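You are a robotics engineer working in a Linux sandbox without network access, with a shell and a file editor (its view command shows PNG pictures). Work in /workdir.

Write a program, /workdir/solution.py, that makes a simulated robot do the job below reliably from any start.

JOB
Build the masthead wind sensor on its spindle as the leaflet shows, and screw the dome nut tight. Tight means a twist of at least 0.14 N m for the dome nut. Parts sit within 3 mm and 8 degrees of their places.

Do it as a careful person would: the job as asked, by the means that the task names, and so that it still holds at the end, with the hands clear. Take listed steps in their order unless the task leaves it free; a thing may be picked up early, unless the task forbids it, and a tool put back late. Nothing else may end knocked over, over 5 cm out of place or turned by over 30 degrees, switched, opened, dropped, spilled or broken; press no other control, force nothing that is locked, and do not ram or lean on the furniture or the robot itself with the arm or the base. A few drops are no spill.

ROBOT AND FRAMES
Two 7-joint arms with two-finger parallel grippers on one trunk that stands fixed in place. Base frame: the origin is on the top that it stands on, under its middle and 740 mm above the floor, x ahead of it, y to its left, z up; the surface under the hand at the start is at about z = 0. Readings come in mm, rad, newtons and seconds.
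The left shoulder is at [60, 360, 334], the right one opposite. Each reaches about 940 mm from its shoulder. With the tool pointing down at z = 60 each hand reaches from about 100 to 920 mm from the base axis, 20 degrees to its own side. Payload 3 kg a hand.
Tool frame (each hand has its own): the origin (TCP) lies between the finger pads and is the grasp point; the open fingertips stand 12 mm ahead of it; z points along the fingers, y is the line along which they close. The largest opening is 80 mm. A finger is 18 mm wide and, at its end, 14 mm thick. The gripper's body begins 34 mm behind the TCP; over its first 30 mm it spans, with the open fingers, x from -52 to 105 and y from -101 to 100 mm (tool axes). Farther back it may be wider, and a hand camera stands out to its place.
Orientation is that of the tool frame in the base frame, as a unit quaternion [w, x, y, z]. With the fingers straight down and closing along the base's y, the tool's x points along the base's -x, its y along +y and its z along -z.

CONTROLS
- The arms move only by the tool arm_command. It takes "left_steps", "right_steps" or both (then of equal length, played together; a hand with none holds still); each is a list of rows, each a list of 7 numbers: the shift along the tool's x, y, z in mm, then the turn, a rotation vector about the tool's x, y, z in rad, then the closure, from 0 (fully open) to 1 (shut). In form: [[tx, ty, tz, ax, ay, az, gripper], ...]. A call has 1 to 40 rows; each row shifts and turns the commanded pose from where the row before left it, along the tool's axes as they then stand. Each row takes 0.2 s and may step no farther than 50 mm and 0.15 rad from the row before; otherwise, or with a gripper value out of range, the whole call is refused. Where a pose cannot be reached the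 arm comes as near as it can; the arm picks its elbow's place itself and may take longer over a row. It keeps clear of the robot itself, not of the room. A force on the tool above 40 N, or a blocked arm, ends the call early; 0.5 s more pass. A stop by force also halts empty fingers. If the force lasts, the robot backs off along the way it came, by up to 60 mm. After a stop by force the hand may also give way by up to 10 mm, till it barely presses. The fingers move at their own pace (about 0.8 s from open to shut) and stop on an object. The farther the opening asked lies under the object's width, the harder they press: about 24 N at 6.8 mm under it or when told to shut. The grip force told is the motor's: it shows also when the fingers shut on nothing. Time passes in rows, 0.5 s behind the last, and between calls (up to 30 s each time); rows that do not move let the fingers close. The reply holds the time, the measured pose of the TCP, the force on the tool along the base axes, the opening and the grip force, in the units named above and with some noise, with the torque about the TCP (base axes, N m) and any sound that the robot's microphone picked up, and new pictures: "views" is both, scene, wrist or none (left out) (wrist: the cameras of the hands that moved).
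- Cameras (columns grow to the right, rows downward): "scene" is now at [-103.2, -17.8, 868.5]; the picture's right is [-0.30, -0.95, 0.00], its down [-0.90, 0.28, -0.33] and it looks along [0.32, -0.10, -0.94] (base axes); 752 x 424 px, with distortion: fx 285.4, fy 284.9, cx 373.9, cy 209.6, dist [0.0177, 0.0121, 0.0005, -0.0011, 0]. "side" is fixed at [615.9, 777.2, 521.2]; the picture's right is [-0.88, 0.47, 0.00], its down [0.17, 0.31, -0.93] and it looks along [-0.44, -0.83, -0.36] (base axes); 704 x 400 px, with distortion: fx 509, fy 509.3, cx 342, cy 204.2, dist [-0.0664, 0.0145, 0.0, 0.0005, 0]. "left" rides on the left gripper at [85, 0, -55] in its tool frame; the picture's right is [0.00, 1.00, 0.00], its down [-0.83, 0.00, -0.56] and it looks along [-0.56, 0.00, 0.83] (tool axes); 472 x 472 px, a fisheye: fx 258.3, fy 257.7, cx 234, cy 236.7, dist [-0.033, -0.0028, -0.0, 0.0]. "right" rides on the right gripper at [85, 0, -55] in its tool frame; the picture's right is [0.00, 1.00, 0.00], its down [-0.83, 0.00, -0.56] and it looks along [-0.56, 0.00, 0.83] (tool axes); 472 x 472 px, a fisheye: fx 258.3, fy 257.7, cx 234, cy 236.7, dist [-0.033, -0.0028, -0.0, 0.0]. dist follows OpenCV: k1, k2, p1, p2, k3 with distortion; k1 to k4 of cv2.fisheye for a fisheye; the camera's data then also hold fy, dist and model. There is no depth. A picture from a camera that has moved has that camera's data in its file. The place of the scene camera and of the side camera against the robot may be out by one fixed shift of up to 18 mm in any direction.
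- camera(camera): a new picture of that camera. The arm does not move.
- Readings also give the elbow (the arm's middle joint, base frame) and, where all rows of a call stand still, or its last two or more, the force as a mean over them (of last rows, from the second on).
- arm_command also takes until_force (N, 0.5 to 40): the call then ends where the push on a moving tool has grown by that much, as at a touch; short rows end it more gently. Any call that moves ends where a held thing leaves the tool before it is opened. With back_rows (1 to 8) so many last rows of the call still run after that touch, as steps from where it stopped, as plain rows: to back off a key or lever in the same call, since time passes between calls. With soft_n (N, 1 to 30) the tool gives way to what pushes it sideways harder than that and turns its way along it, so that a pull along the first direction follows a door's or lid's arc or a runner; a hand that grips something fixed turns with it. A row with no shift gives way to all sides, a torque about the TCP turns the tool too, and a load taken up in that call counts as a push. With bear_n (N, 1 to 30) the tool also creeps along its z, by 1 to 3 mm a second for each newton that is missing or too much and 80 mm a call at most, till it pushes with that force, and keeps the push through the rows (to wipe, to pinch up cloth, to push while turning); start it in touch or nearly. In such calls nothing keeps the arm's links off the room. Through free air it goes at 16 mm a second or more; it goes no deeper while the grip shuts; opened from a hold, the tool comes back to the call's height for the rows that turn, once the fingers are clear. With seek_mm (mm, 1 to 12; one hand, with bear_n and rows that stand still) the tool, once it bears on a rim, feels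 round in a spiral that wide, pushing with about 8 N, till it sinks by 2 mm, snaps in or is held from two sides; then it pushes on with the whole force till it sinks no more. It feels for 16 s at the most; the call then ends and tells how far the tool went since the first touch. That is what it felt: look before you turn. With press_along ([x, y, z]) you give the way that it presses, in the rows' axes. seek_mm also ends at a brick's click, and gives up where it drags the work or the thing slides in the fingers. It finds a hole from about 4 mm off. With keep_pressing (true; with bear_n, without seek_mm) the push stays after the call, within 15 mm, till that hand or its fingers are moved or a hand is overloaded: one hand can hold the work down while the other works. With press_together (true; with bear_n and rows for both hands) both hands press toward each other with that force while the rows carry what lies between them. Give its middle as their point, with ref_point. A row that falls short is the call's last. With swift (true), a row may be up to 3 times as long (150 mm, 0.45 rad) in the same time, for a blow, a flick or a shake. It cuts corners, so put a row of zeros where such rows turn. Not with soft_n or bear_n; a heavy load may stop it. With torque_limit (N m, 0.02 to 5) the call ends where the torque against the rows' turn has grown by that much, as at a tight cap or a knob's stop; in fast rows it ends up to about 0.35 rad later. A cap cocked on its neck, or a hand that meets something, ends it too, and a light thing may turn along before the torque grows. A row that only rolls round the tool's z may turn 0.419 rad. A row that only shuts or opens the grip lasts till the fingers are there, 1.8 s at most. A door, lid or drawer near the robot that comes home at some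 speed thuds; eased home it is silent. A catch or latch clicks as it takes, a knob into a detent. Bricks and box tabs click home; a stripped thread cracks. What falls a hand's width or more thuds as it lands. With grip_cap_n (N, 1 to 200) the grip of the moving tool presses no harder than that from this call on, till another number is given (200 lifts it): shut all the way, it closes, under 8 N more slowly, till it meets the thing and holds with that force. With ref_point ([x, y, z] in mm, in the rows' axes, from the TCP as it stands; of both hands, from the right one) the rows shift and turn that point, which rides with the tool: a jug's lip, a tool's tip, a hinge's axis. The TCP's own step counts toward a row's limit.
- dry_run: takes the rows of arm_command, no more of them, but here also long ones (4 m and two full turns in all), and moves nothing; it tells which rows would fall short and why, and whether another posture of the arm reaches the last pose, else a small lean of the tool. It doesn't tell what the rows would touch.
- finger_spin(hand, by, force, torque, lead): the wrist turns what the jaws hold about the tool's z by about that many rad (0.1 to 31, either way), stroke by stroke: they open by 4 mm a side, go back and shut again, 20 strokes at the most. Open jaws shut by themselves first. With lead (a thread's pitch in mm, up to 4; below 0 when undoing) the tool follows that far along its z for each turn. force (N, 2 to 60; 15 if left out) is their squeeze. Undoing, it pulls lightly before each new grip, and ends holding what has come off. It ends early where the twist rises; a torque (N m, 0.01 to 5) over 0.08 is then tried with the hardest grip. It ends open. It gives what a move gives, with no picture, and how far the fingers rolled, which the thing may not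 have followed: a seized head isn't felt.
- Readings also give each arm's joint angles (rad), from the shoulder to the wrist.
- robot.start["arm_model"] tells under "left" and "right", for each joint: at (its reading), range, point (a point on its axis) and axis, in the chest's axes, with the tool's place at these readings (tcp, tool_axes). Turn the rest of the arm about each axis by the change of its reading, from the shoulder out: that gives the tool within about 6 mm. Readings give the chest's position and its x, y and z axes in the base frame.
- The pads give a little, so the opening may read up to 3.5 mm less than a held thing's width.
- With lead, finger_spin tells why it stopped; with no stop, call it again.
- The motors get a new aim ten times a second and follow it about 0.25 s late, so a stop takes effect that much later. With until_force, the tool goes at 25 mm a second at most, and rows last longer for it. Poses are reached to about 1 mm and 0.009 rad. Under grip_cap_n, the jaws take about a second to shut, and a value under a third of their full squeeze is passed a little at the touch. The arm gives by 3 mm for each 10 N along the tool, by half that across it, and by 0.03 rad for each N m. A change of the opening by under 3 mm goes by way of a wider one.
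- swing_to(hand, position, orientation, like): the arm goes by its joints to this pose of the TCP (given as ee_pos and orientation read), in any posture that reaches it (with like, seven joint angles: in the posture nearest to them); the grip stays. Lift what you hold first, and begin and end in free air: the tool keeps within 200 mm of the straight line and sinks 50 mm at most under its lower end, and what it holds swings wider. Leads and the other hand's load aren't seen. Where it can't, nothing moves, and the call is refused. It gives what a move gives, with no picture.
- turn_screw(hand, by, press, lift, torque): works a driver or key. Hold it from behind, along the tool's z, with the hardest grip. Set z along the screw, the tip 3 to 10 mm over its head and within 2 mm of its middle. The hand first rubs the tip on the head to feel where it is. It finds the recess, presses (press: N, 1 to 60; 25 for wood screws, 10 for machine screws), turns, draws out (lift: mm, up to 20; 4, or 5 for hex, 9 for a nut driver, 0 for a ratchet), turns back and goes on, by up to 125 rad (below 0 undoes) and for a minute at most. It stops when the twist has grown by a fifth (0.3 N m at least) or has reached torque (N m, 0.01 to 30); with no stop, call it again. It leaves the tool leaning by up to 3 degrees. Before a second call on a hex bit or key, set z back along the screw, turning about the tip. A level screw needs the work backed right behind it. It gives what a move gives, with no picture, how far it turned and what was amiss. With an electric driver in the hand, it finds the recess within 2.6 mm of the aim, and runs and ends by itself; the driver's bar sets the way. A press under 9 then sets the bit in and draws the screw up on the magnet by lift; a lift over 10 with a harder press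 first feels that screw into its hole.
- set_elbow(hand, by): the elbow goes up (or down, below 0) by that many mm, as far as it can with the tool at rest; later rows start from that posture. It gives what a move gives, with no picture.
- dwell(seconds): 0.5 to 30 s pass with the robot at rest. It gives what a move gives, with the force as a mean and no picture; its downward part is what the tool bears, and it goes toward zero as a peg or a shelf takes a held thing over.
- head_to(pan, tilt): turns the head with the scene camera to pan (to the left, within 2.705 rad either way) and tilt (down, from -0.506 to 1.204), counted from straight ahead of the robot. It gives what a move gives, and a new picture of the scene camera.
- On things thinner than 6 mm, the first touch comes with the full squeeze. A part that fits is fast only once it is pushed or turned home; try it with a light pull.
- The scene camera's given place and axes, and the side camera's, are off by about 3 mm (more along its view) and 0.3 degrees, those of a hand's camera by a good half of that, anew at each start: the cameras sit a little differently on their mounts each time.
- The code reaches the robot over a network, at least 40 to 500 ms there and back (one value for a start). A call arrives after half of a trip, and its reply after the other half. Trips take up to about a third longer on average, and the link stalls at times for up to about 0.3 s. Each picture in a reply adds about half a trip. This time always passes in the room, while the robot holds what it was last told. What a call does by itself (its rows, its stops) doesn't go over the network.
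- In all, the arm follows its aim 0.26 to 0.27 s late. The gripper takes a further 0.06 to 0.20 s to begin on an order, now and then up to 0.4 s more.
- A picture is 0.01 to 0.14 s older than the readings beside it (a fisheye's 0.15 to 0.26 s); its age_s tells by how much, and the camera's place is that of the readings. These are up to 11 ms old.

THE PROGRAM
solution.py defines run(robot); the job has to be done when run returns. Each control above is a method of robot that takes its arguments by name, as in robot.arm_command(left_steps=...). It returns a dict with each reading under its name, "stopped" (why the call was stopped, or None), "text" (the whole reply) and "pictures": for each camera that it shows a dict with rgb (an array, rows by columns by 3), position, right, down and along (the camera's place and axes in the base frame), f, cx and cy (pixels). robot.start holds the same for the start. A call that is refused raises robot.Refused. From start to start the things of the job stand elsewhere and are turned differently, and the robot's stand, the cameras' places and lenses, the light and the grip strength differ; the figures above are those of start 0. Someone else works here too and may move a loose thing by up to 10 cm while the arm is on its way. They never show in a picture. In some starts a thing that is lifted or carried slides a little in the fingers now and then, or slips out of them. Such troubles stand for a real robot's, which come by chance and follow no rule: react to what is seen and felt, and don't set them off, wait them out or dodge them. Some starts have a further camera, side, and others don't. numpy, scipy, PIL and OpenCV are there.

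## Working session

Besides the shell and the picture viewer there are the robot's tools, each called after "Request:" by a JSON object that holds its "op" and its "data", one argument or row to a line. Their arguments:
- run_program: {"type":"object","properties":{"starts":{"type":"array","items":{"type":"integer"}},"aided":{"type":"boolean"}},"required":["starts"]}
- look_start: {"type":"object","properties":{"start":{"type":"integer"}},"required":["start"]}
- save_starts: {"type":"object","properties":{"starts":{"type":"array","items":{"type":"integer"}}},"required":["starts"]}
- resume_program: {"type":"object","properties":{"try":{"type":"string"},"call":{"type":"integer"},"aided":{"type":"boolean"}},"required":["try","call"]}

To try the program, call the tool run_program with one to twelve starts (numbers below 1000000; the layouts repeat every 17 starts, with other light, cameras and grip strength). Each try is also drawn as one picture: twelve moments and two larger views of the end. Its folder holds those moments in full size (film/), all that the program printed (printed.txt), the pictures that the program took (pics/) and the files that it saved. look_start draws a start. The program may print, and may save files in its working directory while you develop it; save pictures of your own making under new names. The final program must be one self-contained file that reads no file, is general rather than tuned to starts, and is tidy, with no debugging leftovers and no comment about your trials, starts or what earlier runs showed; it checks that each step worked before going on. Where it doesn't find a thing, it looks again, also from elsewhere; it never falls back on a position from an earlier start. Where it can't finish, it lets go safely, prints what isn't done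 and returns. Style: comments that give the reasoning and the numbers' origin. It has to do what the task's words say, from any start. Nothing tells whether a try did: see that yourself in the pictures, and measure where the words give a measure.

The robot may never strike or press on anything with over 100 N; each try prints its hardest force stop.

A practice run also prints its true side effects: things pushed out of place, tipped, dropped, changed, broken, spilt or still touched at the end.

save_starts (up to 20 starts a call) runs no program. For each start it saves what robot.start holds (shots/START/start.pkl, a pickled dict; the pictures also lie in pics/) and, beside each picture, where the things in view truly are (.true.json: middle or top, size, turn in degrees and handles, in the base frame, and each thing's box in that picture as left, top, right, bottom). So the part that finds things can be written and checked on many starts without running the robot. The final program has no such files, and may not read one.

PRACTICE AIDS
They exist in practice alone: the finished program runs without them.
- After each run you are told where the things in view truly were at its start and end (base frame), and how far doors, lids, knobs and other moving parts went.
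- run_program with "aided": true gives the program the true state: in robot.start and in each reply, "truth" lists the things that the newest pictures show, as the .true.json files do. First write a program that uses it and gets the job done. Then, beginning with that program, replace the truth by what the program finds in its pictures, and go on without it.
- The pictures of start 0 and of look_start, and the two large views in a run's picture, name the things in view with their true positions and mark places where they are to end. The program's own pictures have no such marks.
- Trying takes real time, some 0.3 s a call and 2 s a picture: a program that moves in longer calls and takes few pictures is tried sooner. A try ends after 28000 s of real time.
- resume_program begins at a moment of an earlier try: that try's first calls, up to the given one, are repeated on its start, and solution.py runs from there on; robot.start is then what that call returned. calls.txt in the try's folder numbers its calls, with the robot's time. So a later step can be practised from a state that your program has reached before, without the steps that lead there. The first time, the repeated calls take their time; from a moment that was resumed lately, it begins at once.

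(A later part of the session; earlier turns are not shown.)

```bash
cd /workdir && cp dev/keep/final_v5.py solution.py; cat runs/065_start131/log.txt | cut -c1-330
```

```text
posture 1.5 q [-0.12 -0.01  1.2   2.59  0.02  0.55  0.1 ] sv [0.13] pos [269.8  30.1 160.6]
  spin 3.1 clock 800.0 pos [270.   30.1 160.2] tilt 0.2 q [ 0.01 -0.    1.07  2.59  0.01  0.55  0.81] sv [0.17] 53.8 [0.3 1.  0.1] 3.107 None
  spin -3.1 clock 812.4 pos [270.4  30.2 160.8] tilt 0.3 q [ 0.08 -0.    0.99  2.58 -0.01  0.56 -2.27] sv [0.19] 53.8 [-0.8 -0.2 -0.2] -3.107 None
posture 1.57 q [ 0.   -0.01  1.08  2.59  0.02  0.56 -2.29] sv [0.17] pos [268.2  29.8 160.1]
  spin 3.1 clock 826.0 pos [271.5  30.7 159.3] tilt 0.2 q [ 0.1   0.01  0.98  2.58 -0.02  0.56  0.83] sv [0.2] 53.4 [-0.1  0.6  0.2] 3.107 None
  spin -3.1 clock 838.2 pos [269.8  30.  160. ] tilt 0.0 q [ 0.15  0.    0.93  2.59 -0.    0.56 -2.27] sv [0.21] 53.8 [0.6 0.4 0.5] -3.107 None
posture 1.45 q [-0.16 -0.01  1.24  2.58  0.01  0.56 -2.29] sv [0.12] pos [270.7  30.1 161.6]
  spin 3.1 clock 852.1 pos [269.3  29.7 161.4] tilt 0.2 q [-0.12 -0.02  1.2   2.59  0.02  0.56  0.81] sv [0.13] 53.9 [-0.8 -0.9 -0.3] 3.107 None
  spin -3.1 clock 864.4 pos [269.4  29.9 162. ] tilt 0.3 q [ 0.01 -0.01  1.07  2.58  0.02  0.56 -2.29] sv [0.17] 53.9 [ 0.4  1.2 -0.2] -3.107 None
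posture 0.3 q [ 0.73 -0.01  0.34  2.59  0.01  0.56 -2.28] sv [0.35] pos [270.3  29.4 161.8]
  spin 3.1 clock 879.0 pos [269.9  30.  160.9] tilt 0.1 q [ 0.7  -0.    0.38  2.59 -0.    0.56  0.83] sv [0.34] 53.9 [-0.4 -0.3 -0.2] 3.107 None
  spin -3.1 clock 891.0 pos [270.3  30.1 161.3] tilt 0.1 q [ 0.69 -0.    0.39  2.58 -0.    0.56 -2.27] sv [0.34] 53.9 [ 0.4 -0.8  0.9] -3.107 None
posture 1.5 q [-0.01  0.    1.08  2.58 -0.01  0.56 -2.27] sv [0.17] pos [270.2  30.4 159.9]
  spin 3.1 clock 905.5 pos [270.3  30.1 159.1] tilt 0.2 q [ 0.08  0.    1.    2.59 -0.01  0.55  0.84] sv [0.19] 53.7 [-0.6 -0.4 -0.7] 3.107 None
  spin -3.1 clock 917.6 pos [270.9  30.2 160. ] tilt 0.2 q [ 0.14  0.01  0.93  2.58 -0.    0.56 -2.27] sv [0.21] 53.7 [-1.  -0.7 -1. ] -3.107 None
```

```bash
cd /workdir && md5sum solution.py runs/063_start136/solution.py runs/061_start117/solution.py; grep -n -i 'trial\|\btries\b\|\btried\b\|\bstarts\?\b\|\bruns\?\b\|debug\|todo\|practice\|earlier' solution.py | cut -c1-170; grep -n '^import\|^from' solution.py; grep -n -A28 "def choose_heading" solution.py; grep -n -A50 "def plan_turn" solution.py
```

```text
d1f4c888300af6a0d9ea53fdfcecc827  solution.py
d1f4c888300af6a0d9ea53fdfcecc827  runs/063_start136/solution.py
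d1f4c888300af6a0d9ea53fdfcecc827  runs/061_start117/solution.py
510:# outline from above is tried at every place and turn
584:# Elbow-up postures to start the search from; the left arm is the right one's mirror image.
740:    """A step didn't go as planned; the caller looks again and tries anew."""
746:        chest = pose(np.array(robot.start['chest axes']).T, robot.start['chest position'])
747:        self.arms = self.left, self.right = [Arm(n, robot.start['arm_model'][n], chest) for n in ('left', 'right')]
749:        self.note(robot.start, *self.arms)
838:        ends and back along the arm's trail are tried first, then ever more random postures near those."""
1109:        guesses, best, tries = [], (0., None, False), 5 if close else 3
1113:                        for share, T in plan.candidates(SHAPES[kind].solids, rest, turns, tries) if share > 0.1]
1114:        for share, k, T in sorted(guesses, key=lambda g: -g[0])[:2 * tries]:
1475:        starts = []
1484:                starts += [(frame @ shift(behind, y, h), cost + h / 5 + abs(y) / 8) for h in (0, 5) for y in (0, 12, -12)]
1485:        # Pushing with the back of a finger, the hand has to start 8 mm farther off.
1490:        for T, cost in sorted(starts, key=lambda start: start[1]):
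1496:            for start in self.stations(part, free, [(T, cost)])[:4]:
1497:                tool = T @ start.grasp.T
1498:                out = np.array([shift(*push + start.away[:3, 3] * share) @ tool for share in (0, 0.5, 1)])
1500:                        and self.stroke(start.arm, start.q, tool, *out) is not None):
1501:                    found.append((start, shift(*push)))
1647:    def shove(self, part, start, push):
1649:        arm, tool = start.arm, start.T @ start.grasp.T
1652:        self.reach(arm, start.q, start.away @ tool)
1654:        self.go_down(start, tool, part)
1657:        arm.exit = start.away @ arm.aim
1769:        earlier = KIT[:KIT.index(part.name)]
1770:        if 'nose weight' not in earlier or norm(part.middle - self.base[:3, 3]) > 280:
1772:        self.room.put('rotors', np.vstack([points for hub, points in self.reserved.items() if hub in earlier]), 4)
2133:    def persist(self, step, *args, tries=14):
2137:        for _ in range(tries):
2150:            self.persist(lambda: part.sure or self.locate(part), tries=2)
2156:                self.persist(self.clear, part, tries=5)
2176:def run(robot):
2178:    if builder.persist(builder.survey, tries=3) and builder.persist(builder.prepare, tries=2):
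2180:    clear = builder.persist(builder.withdraw, tries=4)
14:import collections
15:import functools
16:import heapq
18:import cv2
19:import numpy as np
20:from scipy.spatial import cKDTree
21:from scipy.spatial.transform import Rotation
1777:    def choose_heading(self):
1778-        """The vane turns freely. It is built as the leaflet has it, unless no hand could bring the
1779-        long fin from its rack into a socket on that side."""
1780-        hub, nose, fin = (self.parts[name] for name in KIT[:3])
1781-        lie, wish = (hub.T, nose.T), self.headings['vane hub']
1782-        for off in (0, -20, 20, -40, 40, -70, 70, 180, -110, 110, 0):
1783-            self.headings['vane hub'] = wish + off
1784-            for part in (hub, nose):
1785-                self.record(part, self.places_for(part)[0][0])
1786-            plan = self.plan_mount(fin)
1787-            for part, T in zip((hub, nose), lie):
1788-                part.mounted = False
1789-                self.set_part(part, T)
1790-            if plan:
1791-                break
1792-
1793-    def reserve(self):
1794-        """Note the room that the hubs' arms will take up. The vane is reckoned to turn by 15 degrees
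1795-        while it is built, the cup wheel by any angle."""
1796-        fin = self.headings['vane hub']
1797-        vane = [(kind, a + off) for kind, a in (('nose weight', fin + 180), ('tail fin', fin)) for off in (-15, 0, 15)]
1798-        for hub, arms in (('vane hub', vane), ('cup hub', [('cup arm', a) for a in range(0, 360, 30)])):
1799-            socket = socket_pose(self.parts[hub], 0)
1800-            self.reserved[hub] = np.vstack([apply(self.seat_of(hub, a) @ socket, SHAPES[kind].cloud[::2]) for kind, a in arms])
1801-
1802-    def record(self, part, T):
1803-        """Note the part as mounted at pose T."""
1804-        part.mounted = True
1805-        self.set_part(part, T)
1953:    def plan_turn(self, part):
1954-        """How the open fingers, astride a mounted arm, can turn the arms away from a part that lies
1955-        below them: the station, and the tool's poses from there on. None if that gains no room.
1956-        The hubs rub on each other through the collar, so they mostly turn together."""
1957-        arms, axis = [p for p in self.parts.values() if p.mounted and p.hub], self.base[:3, 3]
1958-        if not arms:
1959-            return None
1960-        spot = part.middle + 30 * unit((part.middle - axis) * (1, 1, 0))       # where a hand would be, leaning away from the mast
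1961-        points = np.vstack([apply(p.T, p.shape.cloud) for p in arms])
1962-        # 130 mm is room enough for the hand's body; of two turns that give as much, the smaller is better.
1963-        room = {a: min(130, norm((apply(about(axis, turn(EZ, a)), points) - spot)[:, :2], axis=1).min()) - abs(a) / 8
1964-                for a in range(-150, 151, 15)}
1965-        turns = [a for a in sorted(room, key=room.get, reverse=True) if room[a] > room[0] + 10]
1966-        forks = sorted(((pick, p.hub) for p in arms if turns for pick in self.picks(p)), key=lambda fork: fork[0].cost)
1967-        for a in turns:
1968-            for pick, hub in forks[:30]:
1969-                way = [about(axis, turn(EZ, b)) @ pick.T @ pick.grasp.T for b in np.linspace(0, a, abs(a) // 15 + 1)]
1970-                out = [shift(*pick.away[:3, 3] * share) @ way[-1] for share in (0.3, 0.6, 1)]
1971-                rotor = (hub.name, *(p.name for p in self.arms_on(hub)))
1972-                if (self.room.hand_gap(np.array(way + out), pick.grasp.opening, rotor).min() > 0
1973-                        and self.stroke(pick.arm, pick.q, *way, *out) is not None):
1974-                    return pick, way
1975-        return None
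1976-
1977-    def turn_rotors(self, pick, way):
1978-        arm, hubs, swept = pick.arm, [self.parts[kind] for kind in SOCKETS if self.parts[kind].mounted], []
1979-        self.park(arm.other)
1980-        self.grip(arm, pick.grasp.opening)
1981-        self.reach(arm, pick.q, pick.away @ way[0])
1982-        for last, tool in zip([way[0], *way], way):
1983-            arm.exit = pick.away @ tool
1984-            self.glide(arm, tool, step=6, until_force=4)
1985-            for hub in hubs:
1986-                self.set_rotor(hub, tool @ inv(last) @ hub.T)
1987-                swept += [apply(p.T, p.shape.cloud[::3]) for p in self.arms_on(hub)]
1988-        self.back_out(arm)
1989-        self.room.put('swept', np.vstack(swept), 6)     # until they are seen, the arms may be anywhere along the way
1990-        try:
1991-            self.measure_rotors(self.side_views('cup hub'))
1992-        finally:
1993-            self.room.forget('swept')
1994-
1995-    def make_way(self, part):
1996-        """The part can't be mounted from where it lies: move it, or what bars the way to it."""
1997-        mover, plan = part, self.plan_aside(part)
1998-        near = [p for p in self.loose_parts() if p is not part and p.T is not None and norm(p.middle - part.middle) < 130]
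1999-        for other in sorted(near, key=lambda p: norm(p.middle - part.middle)) if plan is None else ():
2000-            self.room.forget(other.name)
2001-            bars = self.plan_aside(part) is not None
2002-            self.set_part(other, other.T)
2003-            mover, plan = other, self.plan_aside(other) if bars else None
```

View /workdir/runs/063_start133/film.png

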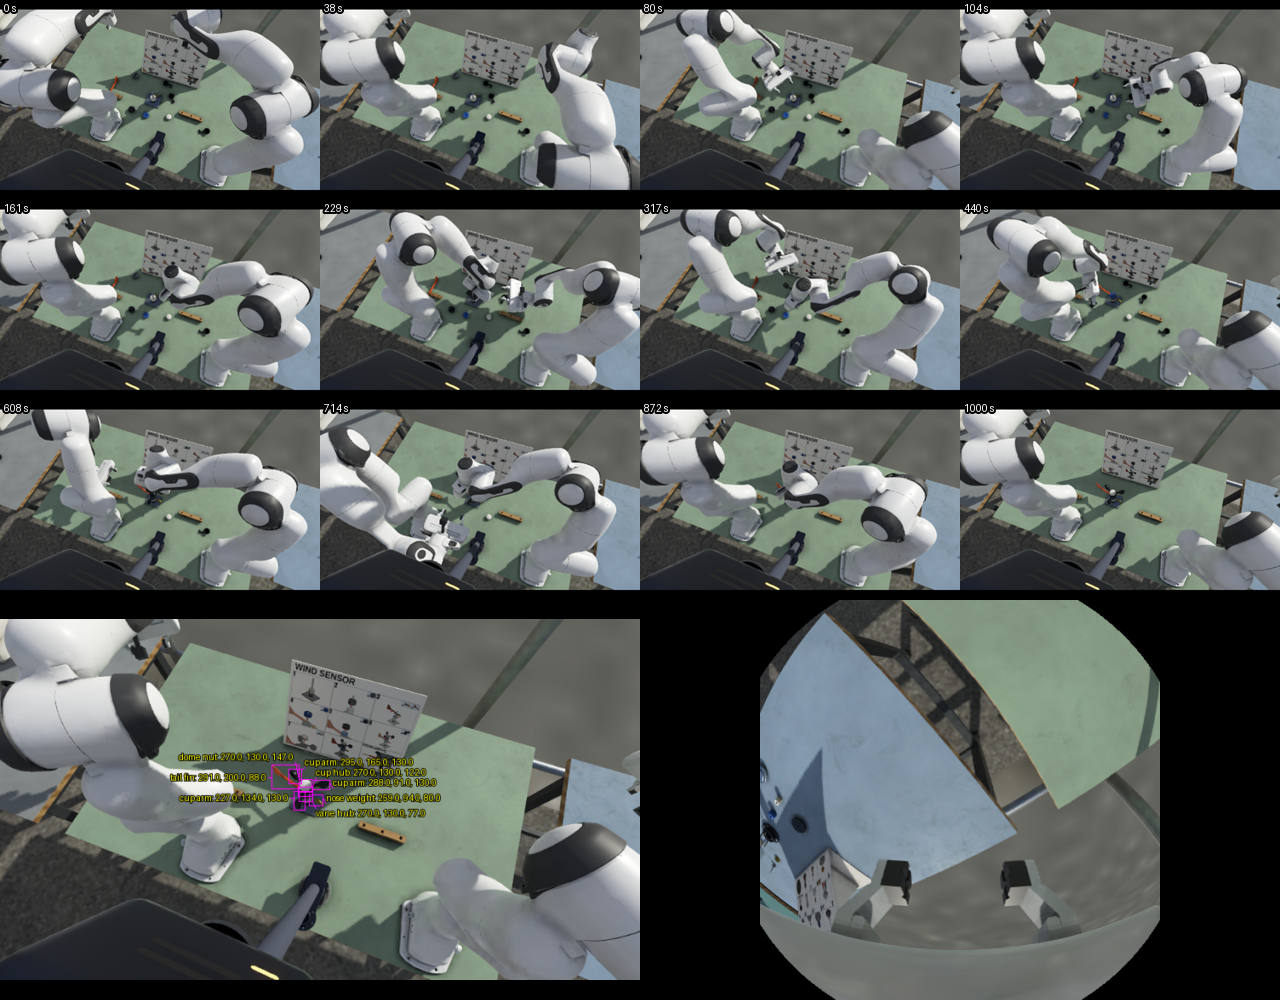

